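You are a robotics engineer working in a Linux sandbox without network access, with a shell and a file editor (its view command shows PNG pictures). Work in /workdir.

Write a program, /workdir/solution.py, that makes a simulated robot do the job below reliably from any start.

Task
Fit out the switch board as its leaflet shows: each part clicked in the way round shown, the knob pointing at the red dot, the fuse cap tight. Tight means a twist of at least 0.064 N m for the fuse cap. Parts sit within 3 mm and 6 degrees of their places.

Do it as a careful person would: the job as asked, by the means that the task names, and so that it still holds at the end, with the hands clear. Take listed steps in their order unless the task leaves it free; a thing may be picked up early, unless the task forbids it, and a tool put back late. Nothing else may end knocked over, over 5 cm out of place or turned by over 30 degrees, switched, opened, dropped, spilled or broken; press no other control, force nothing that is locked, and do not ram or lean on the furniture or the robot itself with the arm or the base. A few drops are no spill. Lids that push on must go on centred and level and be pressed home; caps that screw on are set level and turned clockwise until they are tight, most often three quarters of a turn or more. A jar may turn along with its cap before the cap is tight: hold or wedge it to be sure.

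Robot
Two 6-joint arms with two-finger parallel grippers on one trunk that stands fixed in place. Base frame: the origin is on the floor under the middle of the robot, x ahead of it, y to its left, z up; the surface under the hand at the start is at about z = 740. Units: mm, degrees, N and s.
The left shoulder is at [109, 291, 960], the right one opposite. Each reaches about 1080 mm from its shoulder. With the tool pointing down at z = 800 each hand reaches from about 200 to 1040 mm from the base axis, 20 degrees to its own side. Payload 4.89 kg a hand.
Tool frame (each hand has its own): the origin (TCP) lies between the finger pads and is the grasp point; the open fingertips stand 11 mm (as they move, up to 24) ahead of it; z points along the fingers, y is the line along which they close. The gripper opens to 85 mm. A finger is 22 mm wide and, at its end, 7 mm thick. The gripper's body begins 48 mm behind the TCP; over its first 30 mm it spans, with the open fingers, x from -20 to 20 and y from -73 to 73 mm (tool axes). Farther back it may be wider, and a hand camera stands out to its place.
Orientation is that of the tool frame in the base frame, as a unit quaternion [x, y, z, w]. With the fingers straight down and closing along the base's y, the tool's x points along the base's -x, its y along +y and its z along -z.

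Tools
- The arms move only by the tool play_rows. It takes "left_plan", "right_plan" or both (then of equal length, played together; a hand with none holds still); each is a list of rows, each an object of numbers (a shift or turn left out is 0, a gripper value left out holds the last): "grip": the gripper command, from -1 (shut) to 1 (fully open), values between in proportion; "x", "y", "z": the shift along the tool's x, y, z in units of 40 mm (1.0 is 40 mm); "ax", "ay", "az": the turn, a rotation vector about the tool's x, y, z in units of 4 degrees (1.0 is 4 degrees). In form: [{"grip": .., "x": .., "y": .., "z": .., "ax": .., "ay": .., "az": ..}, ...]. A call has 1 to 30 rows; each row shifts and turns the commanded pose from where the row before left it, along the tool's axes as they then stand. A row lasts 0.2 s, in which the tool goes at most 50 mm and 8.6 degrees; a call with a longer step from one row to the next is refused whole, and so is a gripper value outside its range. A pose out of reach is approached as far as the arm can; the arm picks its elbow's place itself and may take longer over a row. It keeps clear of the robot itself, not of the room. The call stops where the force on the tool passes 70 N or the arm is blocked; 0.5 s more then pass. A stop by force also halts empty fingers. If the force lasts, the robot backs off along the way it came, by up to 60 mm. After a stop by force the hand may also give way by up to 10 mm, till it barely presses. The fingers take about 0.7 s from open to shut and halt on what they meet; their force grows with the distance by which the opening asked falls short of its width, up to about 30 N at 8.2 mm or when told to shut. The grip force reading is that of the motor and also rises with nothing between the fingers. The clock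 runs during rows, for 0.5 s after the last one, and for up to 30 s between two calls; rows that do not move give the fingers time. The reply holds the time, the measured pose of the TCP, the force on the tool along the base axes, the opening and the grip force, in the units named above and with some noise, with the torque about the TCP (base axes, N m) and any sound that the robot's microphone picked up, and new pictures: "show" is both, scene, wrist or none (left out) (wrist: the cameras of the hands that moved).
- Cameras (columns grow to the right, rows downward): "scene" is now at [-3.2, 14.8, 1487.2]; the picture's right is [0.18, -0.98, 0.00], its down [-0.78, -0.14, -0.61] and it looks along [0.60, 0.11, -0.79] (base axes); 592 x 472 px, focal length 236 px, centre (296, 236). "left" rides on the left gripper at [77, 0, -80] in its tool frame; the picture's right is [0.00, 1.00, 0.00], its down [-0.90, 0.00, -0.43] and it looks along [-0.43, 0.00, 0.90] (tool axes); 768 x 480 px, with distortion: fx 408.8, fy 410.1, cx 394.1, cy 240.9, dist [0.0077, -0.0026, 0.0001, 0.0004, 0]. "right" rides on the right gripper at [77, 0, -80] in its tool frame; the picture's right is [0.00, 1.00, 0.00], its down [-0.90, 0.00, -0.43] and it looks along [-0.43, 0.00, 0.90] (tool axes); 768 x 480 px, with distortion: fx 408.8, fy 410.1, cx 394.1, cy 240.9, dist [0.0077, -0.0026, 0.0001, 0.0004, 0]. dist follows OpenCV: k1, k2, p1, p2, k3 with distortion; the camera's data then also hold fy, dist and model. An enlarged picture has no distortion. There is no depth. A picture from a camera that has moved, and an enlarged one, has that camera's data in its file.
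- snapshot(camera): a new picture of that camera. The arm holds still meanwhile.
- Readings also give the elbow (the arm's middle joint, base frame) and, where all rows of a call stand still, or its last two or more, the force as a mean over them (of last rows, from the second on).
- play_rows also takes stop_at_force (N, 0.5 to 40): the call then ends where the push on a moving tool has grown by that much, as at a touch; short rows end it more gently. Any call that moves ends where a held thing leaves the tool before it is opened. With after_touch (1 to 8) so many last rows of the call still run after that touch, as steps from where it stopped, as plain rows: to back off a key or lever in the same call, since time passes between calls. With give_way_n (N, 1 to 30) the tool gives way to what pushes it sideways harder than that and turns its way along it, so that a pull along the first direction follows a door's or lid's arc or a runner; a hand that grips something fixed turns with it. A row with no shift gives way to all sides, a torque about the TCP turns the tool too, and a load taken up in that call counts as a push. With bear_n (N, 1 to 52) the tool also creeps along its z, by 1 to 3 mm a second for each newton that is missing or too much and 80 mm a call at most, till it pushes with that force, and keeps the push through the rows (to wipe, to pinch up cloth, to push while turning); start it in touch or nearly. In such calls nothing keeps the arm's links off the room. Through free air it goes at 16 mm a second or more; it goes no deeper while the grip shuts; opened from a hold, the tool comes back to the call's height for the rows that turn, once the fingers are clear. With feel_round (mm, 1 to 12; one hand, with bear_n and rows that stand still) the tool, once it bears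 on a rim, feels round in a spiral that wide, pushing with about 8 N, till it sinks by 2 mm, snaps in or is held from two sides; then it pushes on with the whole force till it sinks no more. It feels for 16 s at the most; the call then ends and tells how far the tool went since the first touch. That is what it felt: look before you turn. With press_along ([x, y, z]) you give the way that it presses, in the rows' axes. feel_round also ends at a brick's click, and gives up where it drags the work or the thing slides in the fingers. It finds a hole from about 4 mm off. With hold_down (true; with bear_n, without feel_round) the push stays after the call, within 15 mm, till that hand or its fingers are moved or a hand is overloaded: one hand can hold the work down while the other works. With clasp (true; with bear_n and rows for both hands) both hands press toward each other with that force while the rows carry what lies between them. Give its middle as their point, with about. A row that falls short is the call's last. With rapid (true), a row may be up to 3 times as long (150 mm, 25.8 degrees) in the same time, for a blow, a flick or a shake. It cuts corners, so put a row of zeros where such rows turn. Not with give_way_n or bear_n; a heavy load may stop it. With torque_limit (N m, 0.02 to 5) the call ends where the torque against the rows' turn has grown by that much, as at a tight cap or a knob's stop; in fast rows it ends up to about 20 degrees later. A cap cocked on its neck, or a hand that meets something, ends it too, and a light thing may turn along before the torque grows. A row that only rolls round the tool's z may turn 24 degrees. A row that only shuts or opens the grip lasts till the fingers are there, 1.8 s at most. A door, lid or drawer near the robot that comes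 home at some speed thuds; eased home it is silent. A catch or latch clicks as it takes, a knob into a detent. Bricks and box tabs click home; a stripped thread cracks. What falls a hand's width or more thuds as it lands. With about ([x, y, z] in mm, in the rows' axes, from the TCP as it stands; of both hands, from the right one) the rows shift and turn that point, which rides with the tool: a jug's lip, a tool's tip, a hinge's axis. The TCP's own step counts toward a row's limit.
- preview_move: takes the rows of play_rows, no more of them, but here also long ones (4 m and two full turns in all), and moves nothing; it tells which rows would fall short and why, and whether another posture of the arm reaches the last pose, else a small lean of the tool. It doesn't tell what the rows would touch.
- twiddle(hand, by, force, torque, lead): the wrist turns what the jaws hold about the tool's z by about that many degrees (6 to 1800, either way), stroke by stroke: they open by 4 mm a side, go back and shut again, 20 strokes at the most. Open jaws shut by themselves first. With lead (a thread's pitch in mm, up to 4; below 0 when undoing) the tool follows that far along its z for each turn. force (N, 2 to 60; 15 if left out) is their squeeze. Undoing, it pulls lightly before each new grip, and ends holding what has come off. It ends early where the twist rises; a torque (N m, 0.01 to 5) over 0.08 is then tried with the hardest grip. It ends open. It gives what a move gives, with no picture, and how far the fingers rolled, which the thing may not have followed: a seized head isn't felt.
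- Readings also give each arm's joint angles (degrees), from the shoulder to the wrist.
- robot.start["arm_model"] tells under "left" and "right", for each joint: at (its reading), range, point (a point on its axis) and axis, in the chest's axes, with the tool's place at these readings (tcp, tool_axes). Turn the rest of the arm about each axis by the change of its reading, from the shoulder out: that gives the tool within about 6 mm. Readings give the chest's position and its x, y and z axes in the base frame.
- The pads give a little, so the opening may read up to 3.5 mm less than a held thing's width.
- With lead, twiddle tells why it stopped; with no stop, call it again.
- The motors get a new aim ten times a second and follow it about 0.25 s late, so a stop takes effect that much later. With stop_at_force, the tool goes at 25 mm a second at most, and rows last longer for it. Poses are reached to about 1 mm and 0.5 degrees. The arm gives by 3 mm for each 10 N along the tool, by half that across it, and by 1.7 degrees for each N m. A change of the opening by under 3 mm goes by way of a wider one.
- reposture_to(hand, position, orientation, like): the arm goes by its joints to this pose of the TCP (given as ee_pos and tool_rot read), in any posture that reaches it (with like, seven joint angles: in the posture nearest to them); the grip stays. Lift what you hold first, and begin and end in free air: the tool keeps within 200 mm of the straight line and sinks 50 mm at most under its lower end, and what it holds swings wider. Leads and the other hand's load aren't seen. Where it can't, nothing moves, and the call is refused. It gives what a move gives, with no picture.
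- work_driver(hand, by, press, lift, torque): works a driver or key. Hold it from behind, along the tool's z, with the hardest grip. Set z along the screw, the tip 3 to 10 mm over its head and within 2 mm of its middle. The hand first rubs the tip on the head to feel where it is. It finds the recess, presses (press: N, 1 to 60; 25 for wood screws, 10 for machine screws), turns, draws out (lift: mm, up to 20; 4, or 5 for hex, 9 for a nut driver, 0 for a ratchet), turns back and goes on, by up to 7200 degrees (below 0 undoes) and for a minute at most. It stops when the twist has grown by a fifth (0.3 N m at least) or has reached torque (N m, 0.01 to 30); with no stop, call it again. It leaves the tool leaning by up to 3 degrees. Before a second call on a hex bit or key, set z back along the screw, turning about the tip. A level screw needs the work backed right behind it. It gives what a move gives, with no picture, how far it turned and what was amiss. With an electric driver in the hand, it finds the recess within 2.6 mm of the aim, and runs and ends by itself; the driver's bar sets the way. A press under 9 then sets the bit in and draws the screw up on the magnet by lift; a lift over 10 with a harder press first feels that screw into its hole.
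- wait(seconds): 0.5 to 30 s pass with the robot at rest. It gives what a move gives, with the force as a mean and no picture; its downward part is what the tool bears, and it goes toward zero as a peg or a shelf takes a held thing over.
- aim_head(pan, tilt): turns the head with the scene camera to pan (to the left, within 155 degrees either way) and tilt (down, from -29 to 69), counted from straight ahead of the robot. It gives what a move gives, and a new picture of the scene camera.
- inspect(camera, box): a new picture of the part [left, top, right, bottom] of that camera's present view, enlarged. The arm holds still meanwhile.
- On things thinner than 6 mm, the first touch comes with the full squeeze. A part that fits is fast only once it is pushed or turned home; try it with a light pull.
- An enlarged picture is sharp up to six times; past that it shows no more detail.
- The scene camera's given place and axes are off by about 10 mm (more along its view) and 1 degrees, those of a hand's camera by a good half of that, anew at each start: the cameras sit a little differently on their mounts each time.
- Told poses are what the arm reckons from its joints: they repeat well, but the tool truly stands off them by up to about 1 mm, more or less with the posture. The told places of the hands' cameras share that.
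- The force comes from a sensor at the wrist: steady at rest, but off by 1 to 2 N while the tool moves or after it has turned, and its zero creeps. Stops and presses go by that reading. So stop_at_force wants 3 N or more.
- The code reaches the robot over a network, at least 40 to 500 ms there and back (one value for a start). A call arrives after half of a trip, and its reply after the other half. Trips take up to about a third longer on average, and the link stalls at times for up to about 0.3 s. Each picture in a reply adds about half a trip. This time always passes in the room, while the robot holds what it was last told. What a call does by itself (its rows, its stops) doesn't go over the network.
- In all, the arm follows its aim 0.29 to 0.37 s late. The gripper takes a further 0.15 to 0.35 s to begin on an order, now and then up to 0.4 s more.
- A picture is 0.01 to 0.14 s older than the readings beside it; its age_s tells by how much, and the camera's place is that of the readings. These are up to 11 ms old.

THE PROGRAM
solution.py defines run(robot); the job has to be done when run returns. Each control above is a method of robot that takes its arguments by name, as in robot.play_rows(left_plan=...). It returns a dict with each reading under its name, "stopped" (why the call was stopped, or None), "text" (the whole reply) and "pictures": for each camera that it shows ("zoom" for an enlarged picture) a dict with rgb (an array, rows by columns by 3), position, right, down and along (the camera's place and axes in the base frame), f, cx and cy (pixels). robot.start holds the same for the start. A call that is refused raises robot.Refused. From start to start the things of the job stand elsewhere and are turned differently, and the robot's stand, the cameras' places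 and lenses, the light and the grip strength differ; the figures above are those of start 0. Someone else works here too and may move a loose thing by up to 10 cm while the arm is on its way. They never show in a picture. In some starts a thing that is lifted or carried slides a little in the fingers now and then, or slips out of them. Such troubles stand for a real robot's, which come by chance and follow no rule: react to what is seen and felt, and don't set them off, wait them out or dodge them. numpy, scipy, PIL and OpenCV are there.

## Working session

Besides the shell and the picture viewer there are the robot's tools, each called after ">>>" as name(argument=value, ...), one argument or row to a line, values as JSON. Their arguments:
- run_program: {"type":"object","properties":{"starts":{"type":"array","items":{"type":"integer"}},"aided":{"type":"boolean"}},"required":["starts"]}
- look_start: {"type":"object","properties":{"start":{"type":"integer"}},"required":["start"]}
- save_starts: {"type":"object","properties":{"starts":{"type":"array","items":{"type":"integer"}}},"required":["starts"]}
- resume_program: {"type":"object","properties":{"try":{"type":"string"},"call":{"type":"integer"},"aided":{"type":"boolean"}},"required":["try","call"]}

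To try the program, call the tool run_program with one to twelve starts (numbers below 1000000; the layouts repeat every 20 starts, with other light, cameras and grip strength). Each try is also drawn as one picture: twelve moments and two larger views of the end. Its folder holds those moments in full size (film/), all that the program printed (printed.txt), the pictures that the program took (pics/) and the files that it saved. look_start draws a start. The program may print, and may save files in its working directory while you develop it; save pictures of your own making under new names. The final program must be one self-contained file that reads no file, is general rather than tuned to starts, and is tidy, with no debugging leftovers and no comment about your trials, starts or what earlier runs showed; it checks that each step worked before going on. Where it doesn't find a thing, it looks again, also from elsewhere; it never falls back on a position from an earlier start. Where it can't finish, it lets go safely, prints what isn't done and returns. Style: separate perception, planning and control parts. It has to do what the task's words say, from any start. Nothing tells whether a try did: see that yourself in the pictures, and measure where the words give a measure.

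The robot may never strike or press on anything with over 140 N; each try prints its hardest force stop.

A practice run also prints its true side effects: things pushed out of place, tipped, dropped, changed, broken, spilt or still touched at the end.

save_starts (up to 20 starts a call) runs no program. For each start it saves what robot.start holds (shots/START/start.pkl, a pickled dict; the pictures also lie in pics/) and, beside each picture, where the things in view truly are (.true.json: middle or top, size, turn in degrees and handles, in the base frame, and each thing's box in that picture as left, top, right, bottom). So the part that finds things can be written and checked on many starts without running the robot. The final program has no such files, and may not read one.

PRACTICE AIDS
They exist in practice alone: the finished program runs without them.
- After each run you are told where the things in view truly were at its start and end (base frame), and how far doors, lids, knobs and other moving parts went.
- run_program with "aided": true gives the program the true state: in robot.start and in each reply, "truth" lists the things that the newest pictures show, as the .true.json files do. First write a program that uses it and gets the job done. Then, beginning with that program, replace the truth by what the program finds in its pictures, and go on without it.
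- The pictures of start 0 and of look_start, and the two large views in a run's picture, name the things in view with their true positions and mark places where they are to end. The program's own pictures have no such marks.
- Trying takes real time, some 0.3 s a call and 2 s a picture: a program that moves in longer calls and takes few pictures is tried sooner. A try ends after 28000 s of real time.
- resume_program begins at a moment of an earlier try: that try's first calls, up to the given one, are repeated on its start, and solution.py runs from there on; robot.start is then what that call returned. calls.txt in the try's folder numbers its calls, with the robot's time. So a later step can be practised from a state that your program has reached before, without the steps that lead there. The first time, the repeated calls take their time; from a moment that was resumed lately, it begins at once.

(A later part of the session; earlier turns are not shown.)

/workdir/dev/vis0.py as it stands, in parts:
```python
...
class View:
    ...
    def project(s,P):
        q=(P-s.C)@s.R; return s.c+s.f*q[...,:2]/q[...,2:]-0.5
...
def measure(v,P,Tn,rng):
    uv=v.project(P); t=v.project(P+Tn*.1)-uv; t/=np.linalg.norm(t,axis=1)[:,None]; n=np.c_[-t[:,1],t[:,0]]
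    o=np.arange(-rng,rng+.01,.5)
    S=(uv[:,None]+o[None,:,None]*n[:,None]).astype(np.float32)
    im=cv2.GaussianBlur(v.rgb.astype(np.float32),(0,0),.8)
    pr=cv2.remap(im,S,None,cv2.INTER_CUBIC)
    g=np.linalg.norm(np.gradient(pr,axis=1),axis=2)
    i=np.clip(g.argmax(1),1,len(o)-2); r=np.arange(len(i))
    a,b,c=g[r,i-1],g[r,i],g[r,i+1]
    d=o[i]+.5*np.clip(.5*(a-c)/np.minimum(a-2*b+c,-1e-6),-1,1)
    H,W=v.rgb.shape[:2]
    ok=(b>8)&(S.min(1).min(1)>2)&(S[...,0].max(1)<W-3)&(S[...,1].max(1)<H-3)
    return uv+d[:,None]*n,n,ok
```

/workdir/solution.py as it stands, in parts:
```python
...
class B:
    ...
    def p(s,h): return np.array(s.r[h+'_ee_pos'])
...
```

View /workdir/dev/m.png

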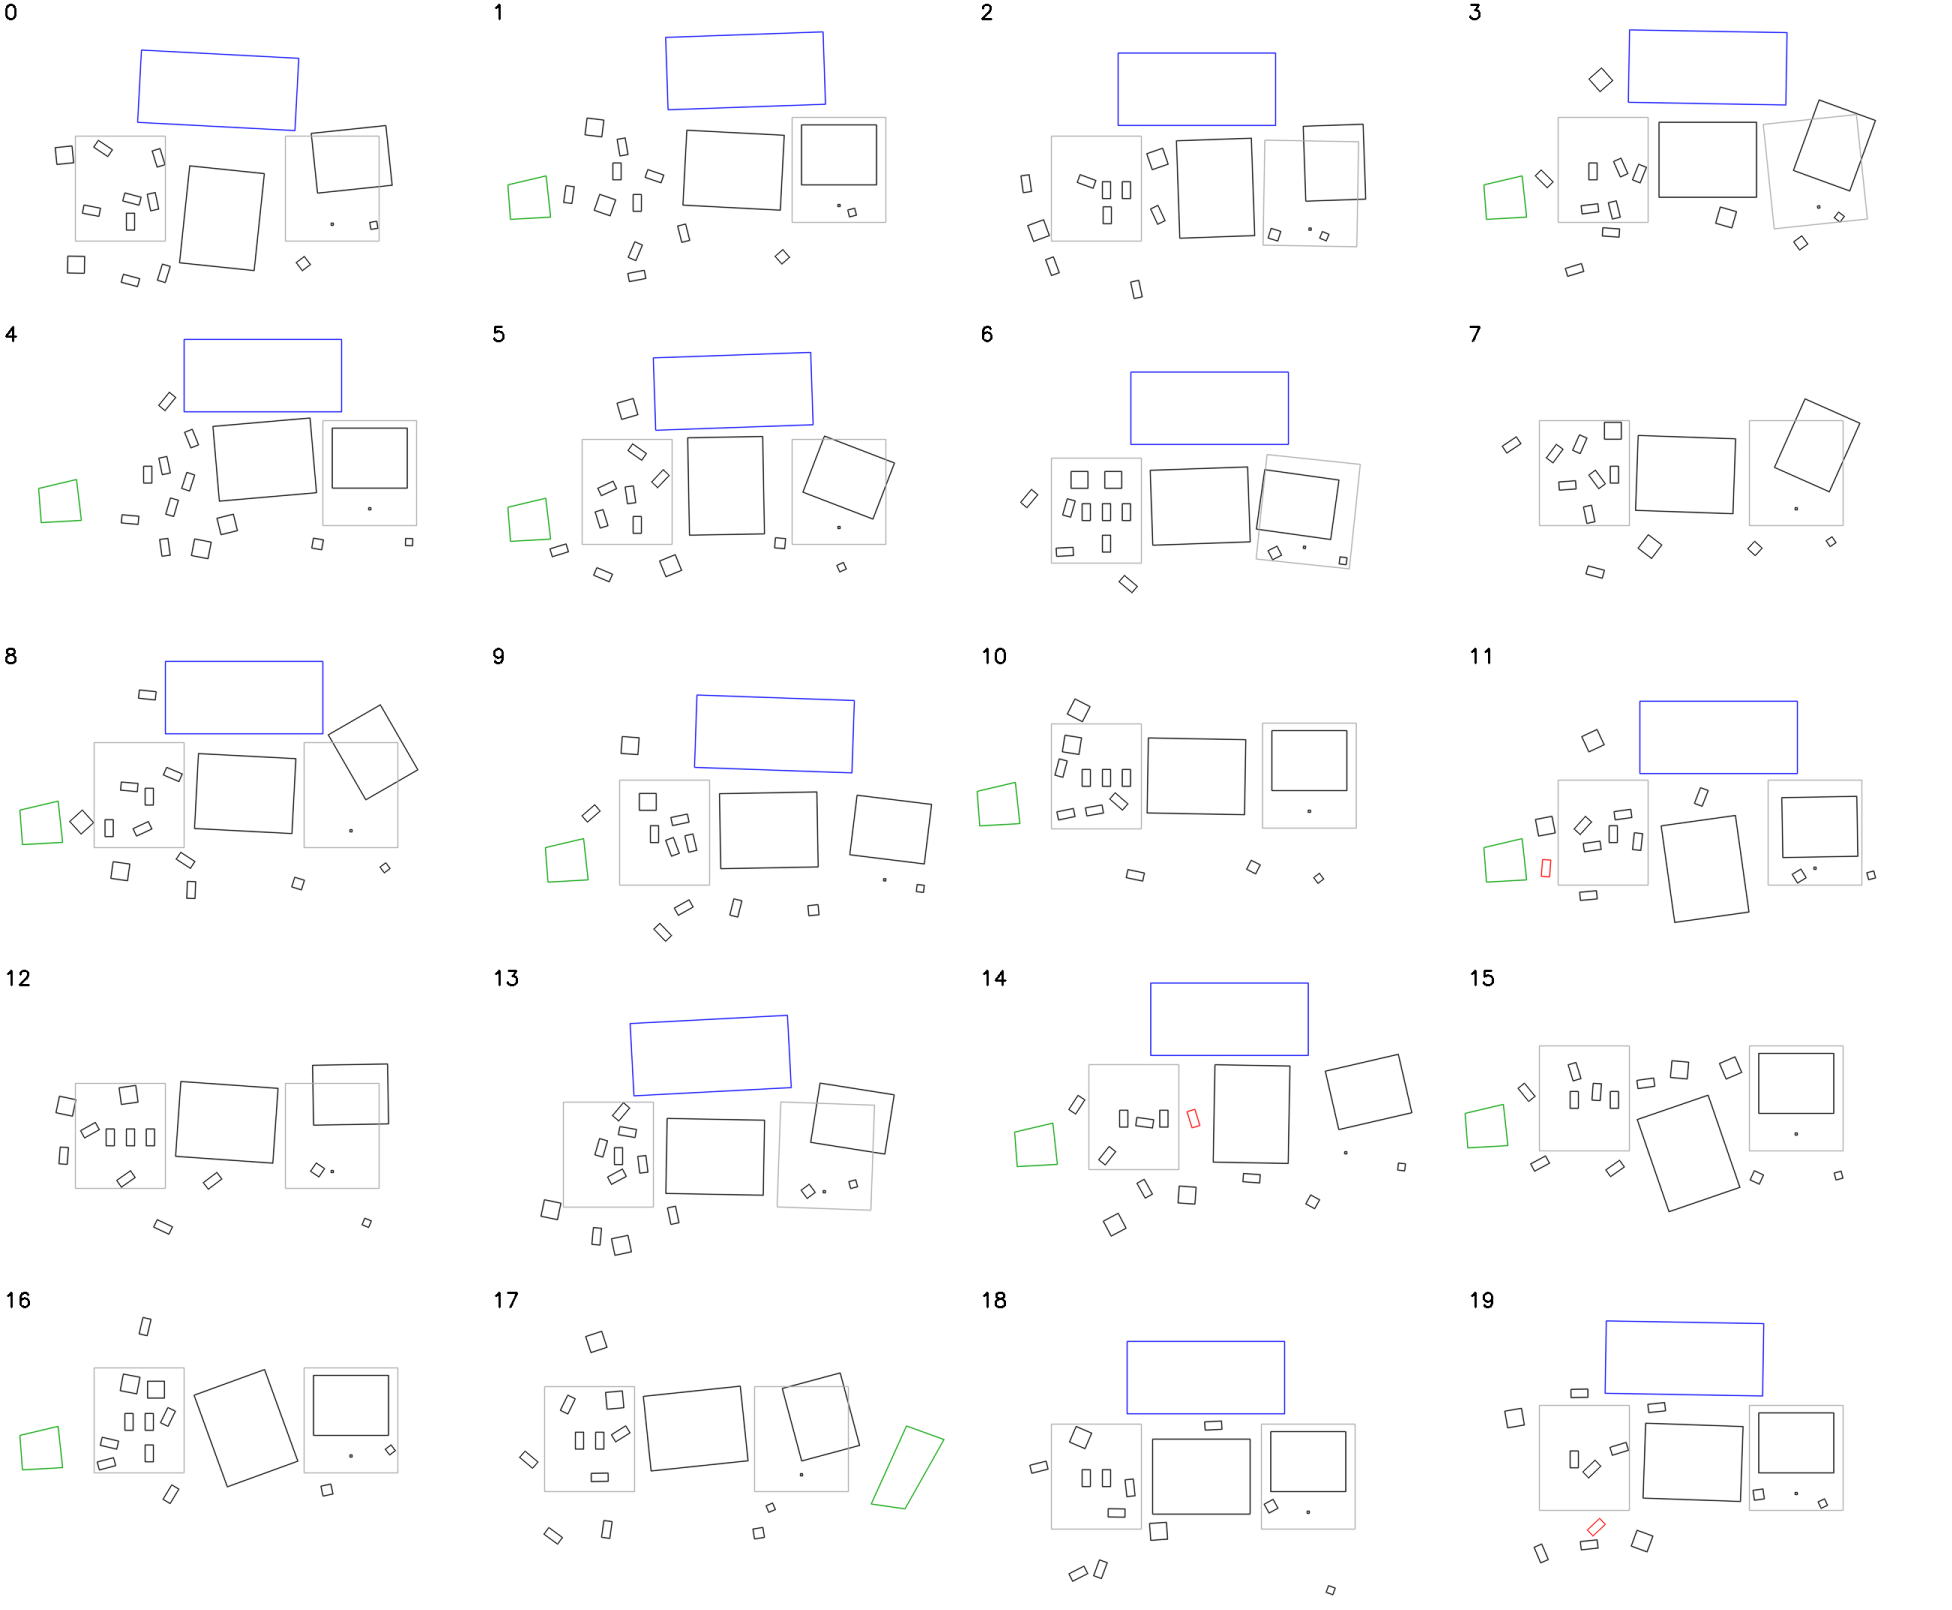

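View /workdir/dev/m2.png

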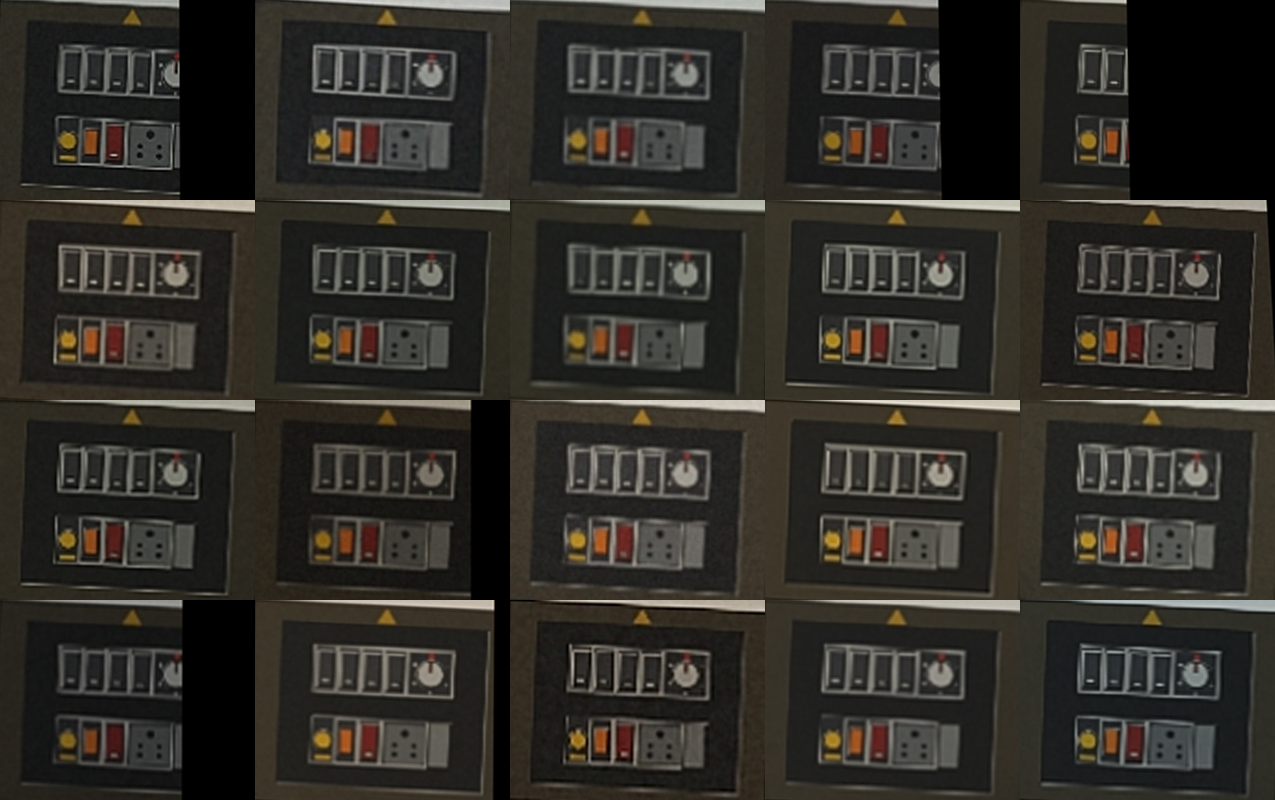

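```bash
cd /workdir; mkdir -p dev/src
cat > dev/src/10_geometry.py <<'E'
"""Fits out the switch board in the order of its leaflet.

The file has five parts: geometry and the catalogue of shapes, perception,
planning, control, and the job that ties them together.  Lengths are in mm,
angles in degrees, and poses are 4 x 4 matrices in the base frame.
"""
import itertools
from dataclasses import dataclass

import cv2
import numpy as np
from scipy import ndimage
from scipy.optimize import least_squares
from scipy.spatial.transform import Rotation

# =============================================================================
# Geometry
# =============================================================================

UP = np.array([0.0, 0.0, 1.0])


def frame(position=(0, 0, 0), yaw=0.0, pitch=0.0, roll=0.0):
    """The pose turned by roll about x, then pitch about y, then yaw about z."""
    pose = np.eye(4)
    pose[:3, :3] = Rotation.from_euler("xyz", [roll, pitch, yaw], degrees=True).as_matrix()
    pose[:3, 3] = position
    return pose


def shift(x=0.0, y=0.0, z=0.0):
    pose = np.eye(4)
    pose[:3, 3] = x, y, z
    return pose


def motion(step, pivot=(0, 0, 0)):
    """A shift (step[:3]) and a turn (rotation vector step[3:]) about a pivot."""
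    pose = np.eye(4)
    pose[:3, :3] = cv2.Rodrigues(np.radians(np.asarray(step[3:], float)))[0]
    pose[:3, 3] = np.add(step[:3], pivot) - pose[:3, :3] @ pivot
    return pose


def inverse(pose):
    return np.linalg.inv(pose)


def carry(pose, points):
    return np.asarray(points, float) @ pose[:3, :3].T + pose[:3, 3]


def unit(vectors):
    return vectors / np.maximum(np.linalg.norm(vectors, axis=-1, keepdims=True), 1e-9)


def wrap(angle):
    return (angle + 180.0) % 360.0 - 180.0


def bearing(vector):
    return np.degrees(np.arctan2(vector[1], vector[0]))


def angle_between(a, b):
    return np.degrees(np.arccos(np.clip(unit(a) @ unit(b), -1, 1)))


def turn_of(pose):
    return Rotation.from_matrix(pose[:3, :3]).as_rotvec(degrees=True)


def apart(a, b):
    """The distance and the angle between two poses."""
    return np.linalg.norm(a[:3, 3] - b[:3, 3]), np.linalg.norm(turn_of(inverse(a) @ b))


def rectangle(width, length, z, x=0.0, y=0.0):
    corners = np.array([[1, -1, 0], [1, 1, 0], [-1, 1, 0], [-1, -1, 0]])
    return corners * [width / 2, length / 2, 0] + [x, y, z]


def circle(diameter, z, x=0.0, y=0.0):
    angles = np.linspace(0, 2 * np.pi, 32 if diameter > 10 else 16, endpoint=False)
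    return np.c_[np.cos(angles), np.sin(angles), 0 * angles] * diameter / 2 + [x, y, z]


def normal_of(polygon):
    return unit(np.cross(polygon, np.roll(polygon, -1, 0)).sum(0))


def along_edge(a, b, spacing):
    count = max(1, int(round(np.linalg.norm(b - a) / spacing)))
    return a + ((np.arange(count) + 0.5) / count)[:, None] * (b - a)


class Solid:
    """A convex body of one colour, lofted through rings from bottom to top."""

    def __init__(self, colour, *rings):
        self.colour = colour
        self.corners = np.vstack(rings)
        n = len(rings[0])
        self.faces = [list(range(n))[::-1], list(range(len(self.corners) - n, len(self.corners)))]
        for low in range(0, len(self.corners) - n, n):
            self.faces += [[low + i, low + (i + 1) % n, low + n + (i + 1) % n, low + n + i]
                           for i in range(n)]
        self.normals = np.array([normal_of(self.corners[face]) for face in self.faces])
        self.offsets = (self.corners @ self.normals.T).max(0)

    def distance(self, points):
        """How far points are outside, at the least; negative inside."""
        return (points @ self.normals.T - self.offsets).max(-1)

    def hides(self, points, eye):
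        """Which points the solid hides from an eye."""
        outside = points @ self.normals.T - self.offsets + 0.03
        rate = (eye - points) @ self.normals.T
        crossing = -outside / np.where(np.abs(rate) < 1e-9, 1e-9, rate)
        enters = np.where(rate < 0, crossing, 0).max(1)
        leaves = np.where(rate >= 0, crossing, 1).min(1)
        return enters < leaves

    def edges(self):
        """Each edge's ends and the normals of the two faces that meet there."""
        owner = {(a, b): normal for face, normal in zip(self.faces, self.normals)
                 for a, b in zip(face, face[1:] + face[:1])}
        return [(self.corners[a], self.corners[b], normal, owner[b, a])
                for (a, b), normal in owner.items() if a < b]


def block(colour, width, length, low, high, x=0.0, y=0.0):
    return Solid(colour, rectangle(width, length, low, x, y), rectangle(width, length, high, x, y))


class Shape:
    """Solids with flat marks (colour, polygon), sampled along edges and over faces."""

    def __init__(self, solids, marks=(), spacing=2.0):
        self.solids, self.marks = solids, marks
        self.corners = np.vstack([solid.corners for solid in solids])
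        self.middle = (self.corners.min(0) + self.corners.max(0)) / 2
        self.radius = np.linalg.norm(self.corners - self.middle, axis=1).max()
        self._sample_edges(spacing)
        self._sample_faces(1.5 * spacing)

    def _sample_edges(self, spacing):
        rows = []

        def add(a, b, left, right, twins=()):
            points = along_edge(a, b, spacing)
            length = np.linalg.norm(b - a) / len(points)
            for twin, side in itertools.product(twins, (0.3, -0.3)):
                points = points[twin.distance(points + side * (left - right)) > 0]
            rows.extend(np.r_[point, unit(b - a), left, right, length] for point in points)

        for solid in self.solids:
            twins = [s for s in self.solids if s is not solid and s.colour == solid.colour]
            for edge in solid.edges():
                add(*edge, twins)
        for _, polygon in self.marks:
            normal = normal_of(polygon)
            for a, b in zip(polygon, np.roll(polygon, -1, 0)):
                add(a, b, normal, -normal)
        rows = np.array(rows)
        self.points, self.tangents, self.left, self.right = np.split(rows[:, :12], 4, axis=1)
        self.lengths = rows[:, 12]

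    def _sample_faces(self, spacing):
        def depth(points, polygon):
            inward = unit(np.cross(normal_of(polygon), np.roll(polygon, -1, 0) - polygon))
            return (points @ inward.T - (polygon * inward).sum(1)).min(1)

        def spots(polygon, step, margin):
            centre, across = polygon.mean(0), unit(polygon[1] - polygon[0])
            reach = np.linalg.norm(polygon - centre, axis=1).max() // step
            u, v = np.mgrid[-reach:reach + 1, -reach:reach + 1].reshape(2, -1, 1) * step
            points = centre + u * across + v * np.cross(normal_of(polygon), across)
            return points[depth(points, polygon) > margin]

        rows = []
        for solid in self.solids:
            for face, normal in zip(solid.faces, solid.normals):
                points = spots(solid.corners[face], spacing, 0.55)
                for _, polygon in self.marks:
                    if normal_of(polygon) @ normal > 0.99:
                        points = points[depth(points, polygon) < -0.8]
                rows.extend(np.r_[point, normal, solid.colour] for point in points)
        for index, (colour, polygon) in enumerate(self.marks):
            small = np.ptp(polygon, axis=0).max() < 18
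            points = spots(polygon, 0.9 if small else spacing, 0.55)
            for _, later in self.marks[index + 1:]:
                if normal_of(later) @ normal_of(polygon) > 0.99:
                    points = points[depth(points, later) < -0.8]
            rows.extend(np.r_[point, normal_of(polygon), colour] for point in points)
        self.spots, self.spot_normals, self.spot_colours = np.split(np.array(rows), 3, axis=1)

    def distance(self, points):
        return np.min([solid.distance(points) for solid in self.solids], axis=0)

    def hides(self, points, eye):
        return np.any([solid.hides(points, eye) for solid in self.solids], axis=0)

    def outline(self, eye):
        """Indices of the edge samples on silhouettes and marks that an eye sees."""
        sight = eye - self.points
        index = np.flatnonzero(((sight * self.left).sum(1) > 0) != ((sight * self.right).sum(1) > 0))
        return index[~self.hides(self.points[index], eye)]

    def surface(self, eye):
        """Indices of the face samples that an eye sees well."""
        index = np.flatnonzero((unit(eye - self.spots) * self.spot_normals).sum(1) > 0.25)
        return index[~self.hides(self.spots[index], eye)]


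E
cat > dev/dims.py <<'E'
import sys; sys.path.insert(0,'dev')
exec(open('dev/src/10_geometry.py').read())
from vis0 import View,measure,pickle
np.set_printoptions(precision=2,suppress=True,linewidth=170)
CAL={'right':np.array([3.49,-2.98,4.53,-.18,.7,.01]),'left':np.array([-1.51,-1.36,1.55,.08,-.07,-.49])}
A,B,C=(1,1,1),(2,2,2),(3,3,3)
def base(p):
    return [Solid(A,rectangle(p['bw']-2*p['bc'],p['bl']-2*p['bc'],0),rectangle(p['bw'],p['bl'],p['bc']),rectangle(p['bw'],p['bl'],p['bh'])),
      Solid(B,rectangle(p['w'],p['l'],p['bh']),rectangle(p['w'],p['l'],32-p['c']),rectangle(p['w']-2*p['c'],p['l']-2*p['c'],32))]
N=dict(bw=19.5,bl=40,bc=1.5,bh=23,w=22,l=45,c=.6); W=dict(N,bw=42,w=45)
def sw(p):
    T=frame((0,0,p['rz']),roll=-p['ra']); top=carry(T,rectangle(p['rw'],p['rl'],0))
    return base(p)+[Solid(C,top*[1,1,0]+[0,0,31],top)],[(A,carry(T,rectangle(p['mw'],p['ml'],p['mz'],0,p['my'])))]
M={'light_switch':(dict(N,rz=34,ra=6,rw=17,rl=36,mw=8,ml=3,my=-11.5,mz=.4),sw),
'power_switch':(dict(N,rz=34,ra=6,rw=17,rl=36,mw=8,ml=3,my=-11.5,mz=.4),sw),
'fan_regulator':(dict(W,sd=6.2,sh=41,r=18,rd=5.6),lambda p:(base(p)+[Solid(C,circle(p['sd'],32),circle(p['sd'],p['sh']-1),circle(p['sd']-2,p['sh']))],[(A,circle(d,32.1,p['r']*np.cos(np.radians(a)),p['r']*np.sin(np.radians(a)))) for a,d in ((90,p['rd']),(30,1.6),(-30,2),(-90,2.5),(-150,3),(150,3.4))])),
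'fuse_holder':(dict(N,rd=12.4,rh=38,mw=16,ml=4,my=-17,ci=9.4),lambda p:(base(p)+[Solid(C,circle(p['rd'],32),circle(p['rd'],p['rh']))],[(A,rectangle(p['mw'],p['ml'],32.1,0,p['my'])),(A,circle(p['ci'],p['rh']+.05))])),
'indicator_lamp':(dict(N,lw=14,ll=26,ly=0),lambda p:(base(p)+[Solid(C,rectangle(p['lw'],p['ll'],32,0,p['ly']),rectangle(p['lw'],p['ll'],33,0,p['ly']),rectangle(p['lw']-2,p['ll']-2,34,0,p['ly']))],[])),
'socket_module':(dict(W,d0=7.8,y0=11,d1=4.6,y1=-1,d2=5.6,y2=-10,x=9.5,f=39),lambda p:(base(p),[(A,rectangle(p['f'],p['f'],32.1)),(A,circle(p['d0'],32.2,0,p['y0']))]+[(A,circle(p['d'+k],32.2,s*p['x'],p['y'+k])) for k in '12' for s in (1,-1)])),
'fuse_cap':(dict(d=19,h=18,c=1),lambda p:([Solid(A,circle(p['d'],0),circle(p['d'],p['h']-p['c']),circle(p['d']-2*p['c'],p['h']))],[])),
'regulator_knob':(dict(d=27,h=15,c=1,mw=2,ml=10,my=7,mz=15.2),lambda p:([Solid(A,circle(p['d'],0),circle(p['d'],p['h']-p['c']),circle(p['d']-2*p['c'],p['h']))],[(A,rectangle(p['mw'],p['ml'],p['mz'],0,p['my'])),(A,circle(p['d']-2*p['c'],p['h']+.05))])),
'white_fuse':(dict(d=6.3,h=32,bw=22,bh=13,bx=0,by=0),lambda p:([Solid(A,circle(p['d'],0),circle(p['d'],p['h'])),block(B,p['bw'],p['bw'],0,p['bh'],p['bx'],p['by'])],[])),
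'face_plate':(dict(w=200,l=160,h=9,ww=136,wl=46,y=35,wb=4),lambda p:([block(A,p['w'],2,0,p['h'],0,s*(p['l']/2-1)) for s in (1,-1)]+[block(A,2,p['l'],0,p['h'],s*(p['w']/2-1)) for s in (1,-1)]+[block(A,198,20,p['wb'],p['h'],0,s*(p['y']+p['wl']/2+10.)) for s in (1,-1)]+[block(A,198,2*p['y']-p['wl'],p['wb'],p['h'])]+[block(A,31,158,p['wb'],p['h'],s*(p['ww']/2+15.5)) for s in (1,-1)],[])),
}
def edges(sol,marks):
    E=[e for s in sol for e in s.edges()]+[(a,b,normal_of(q),-normal_of(q)) for _,q in marks for a,b in zip(q,np.roll(q,-1,0))]
    return np.array(E)
out=[]
for name in sys.argv[1:] or M:
    p0,f=M[name]; D=pickle.load(open(f'runs/004_start0/{name}.pkl','rb')); t=D['t']
    V=[View(D[k],CAL['left' if t['centre'][1]>100 else 'right']) for k in ('top',0,1)]
    T0=frame([*t['centre'][:2],t['centre'][2]-t['size'][2]/2],t['yaw']); g0=np.array(list(p0.values()),float)
    x=np.r_[np.zeros(15),g0]; E=edges(*f(p0)); ii=[];uu=[]
    for i,e in enumerate(E):
        n=max(1,int(np.linalg.norm(e[1]-e[0])/1.5)); ii+=[i]*n; uu+=list((np.arange(n)+.5)/n)
    ii=np.array(ii);uu=np.array(uu)[:,None]
    def pts(x):
        s,m=f(dict(zip(p0,x[15:]))); E=edges(s,m)[ii]; return E[:,0]*(1-uu)+E[:,1]*uu,E,s
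    Tk=lambda x,k:shift(*x[6+3*k:9+3*k])@T0@motion(x[:6])
    for it,mm in enumerate((3,2,1,.8,.5,.4)):
        P,E,s=pts(x); Ms=[]
        for k,v in enumerate(V):
            T=Tk(x,k); eye=carry(inverse(T),v.C); sg=eye-P
            vis=(((sg*E[:,2]).sum(1)>0)!=((sg*E[:,3]).sum(1)>0))&~np.any([q.hides(P,eye) for q in s],0)
            uv,n,ok=measure(v,carry(T,P),unit(E[:,1]-E[:,0])@T[:3,:3].T,max(2,round(mm*v.f/np.linalg.norm(eye)))); Ms.append((uv,n,ok&vis,vis))
        def res(x):
            P=pts(x)[0]
            return np.concatenate([((v.project(carry(Tk(x,k),P))-uv)*n).sum(1)[ok] for k,(v,(uv,n,ok,_)) in enumerate(zip(V,Ms))]+[x[6:15]*3,x[3:5]*(.1 if 'plate' in name else 20),x[5:6]*.1,(x[15:]-g0)*(100 if it<3 else .5)])
        x=least_squares(res,x,loss='soft_l1',f_scale=.5,max_nfev=6).x
    print(name,Tk(x,0)[:3,3],{k:round(float(v),2) for k,v in zip(p0,x[15:])})
E
sed -i 's/ok=(b>8)/ok=(b>3)/' dev/vis0.py; time python3 dev/dims.py
```

```text
light_switch [569.07 416.94 744.53] {'bw': 19.41, 'bl': 39.85, 'bc': 1.67, 'bh': 22.01, 'w': 21.97, 'l': 44.92, 'c': 1.17, 'rz': 33.91, 'ra': 4.59, 'rw': 16.77, 'rl': 35.85, 'mw': 8.1, 'ml': 3.09, 'my': -11.74, 'mz': 0.7}
power_switch [600.24 308.58 744.47] {'bw': 19.44, 'bl': 39.77, 'bc': 1.81, 'bh': 22.16, 'w': 21.91, 'l': 44.79, 'c': 0.98, 'rz': 34.0, 'ra': 4.48, 'rw': 16.77, 'rl': 35.68, 'mw': 8.09, 'ml': 3.1, 'my': -11.7, 'mz': 0.76}
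fan_regulator [424.89 458.04 740.16] {'bw': 41.86, 'bl': 39.98, 'bc': 1.72, 'bh': 21.97, 'w': 44.49, 'l': 44.87, 'c': 1.13, 'sd': 6.23, 'sh': 40.92, 'r': 17.95, 'rd': 5.59}
fuse_holder [593.45 252.61 745.36] {'bw': 19.32, 'bl': 39.82, 'bc': 1.89, 'bh': 22.27, 'w': 21.9, 'l': 44.47, 'c': 0.42, 'rd': 12.04, 'rh': 37.98, 'mw': 15.67, 'ml': 4.21, 'my': -16.33, 'ci': 9.38}
indicator_lamp [402.52 224.04 741.95] {'bw': 19.27, 'bl': 39.95, 'bc': 1.43, 'bh': 21.36, 'w': 21.85, 'l': 44.5, 'c': 1.43, 'lw': 13.72, 'll': 25.32, 'ly': 0.05}
socket_module [717.16 488.97 740.45] {'bw': 42.0, 'bl': 39.88, 'bc': 1.84, 'bh': 22.03, 'w': 44.53, 'l': 44.84, 'c': 1.21, 'd0': 7.81, 'y0': 10.83, 'd1': 4.6, 'y1': -0.88, 'd2': 5.49, 'y2': -9.87, 'x': 9.35, 'f': 38.67}
fuse_cap [ 529.94 -335.59  743.6 ] {'d': 18.95, 'h': 18.0, 'c': 0.96}
regulator_knob [ 428.04 -148.26  733.58] {'d': 26.64, 'h': 15.21, 'c': 0.48, 'mw': 2.28, 'ml': 10.4, 'my': 7.04, 'mz': 15.42}
white_fuse [ 532.15 -224.82  742.27] {'d': 6.17, 'h': 32.39, 'bw': 22.02, 'bh': 13.09, 'bx': 0.15, 'by': 0.52}
face_plate [ 705.47 -276.67  756.54] {'w': 197.69, 'l': 158.65, 'h': 7.94, 'ww': 135.84, 'wl': 47.37, 'y': 34.81, 'wb': 7.67}
real	0m26.034s
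user	0m36.546s
sys	0m0.400s
```

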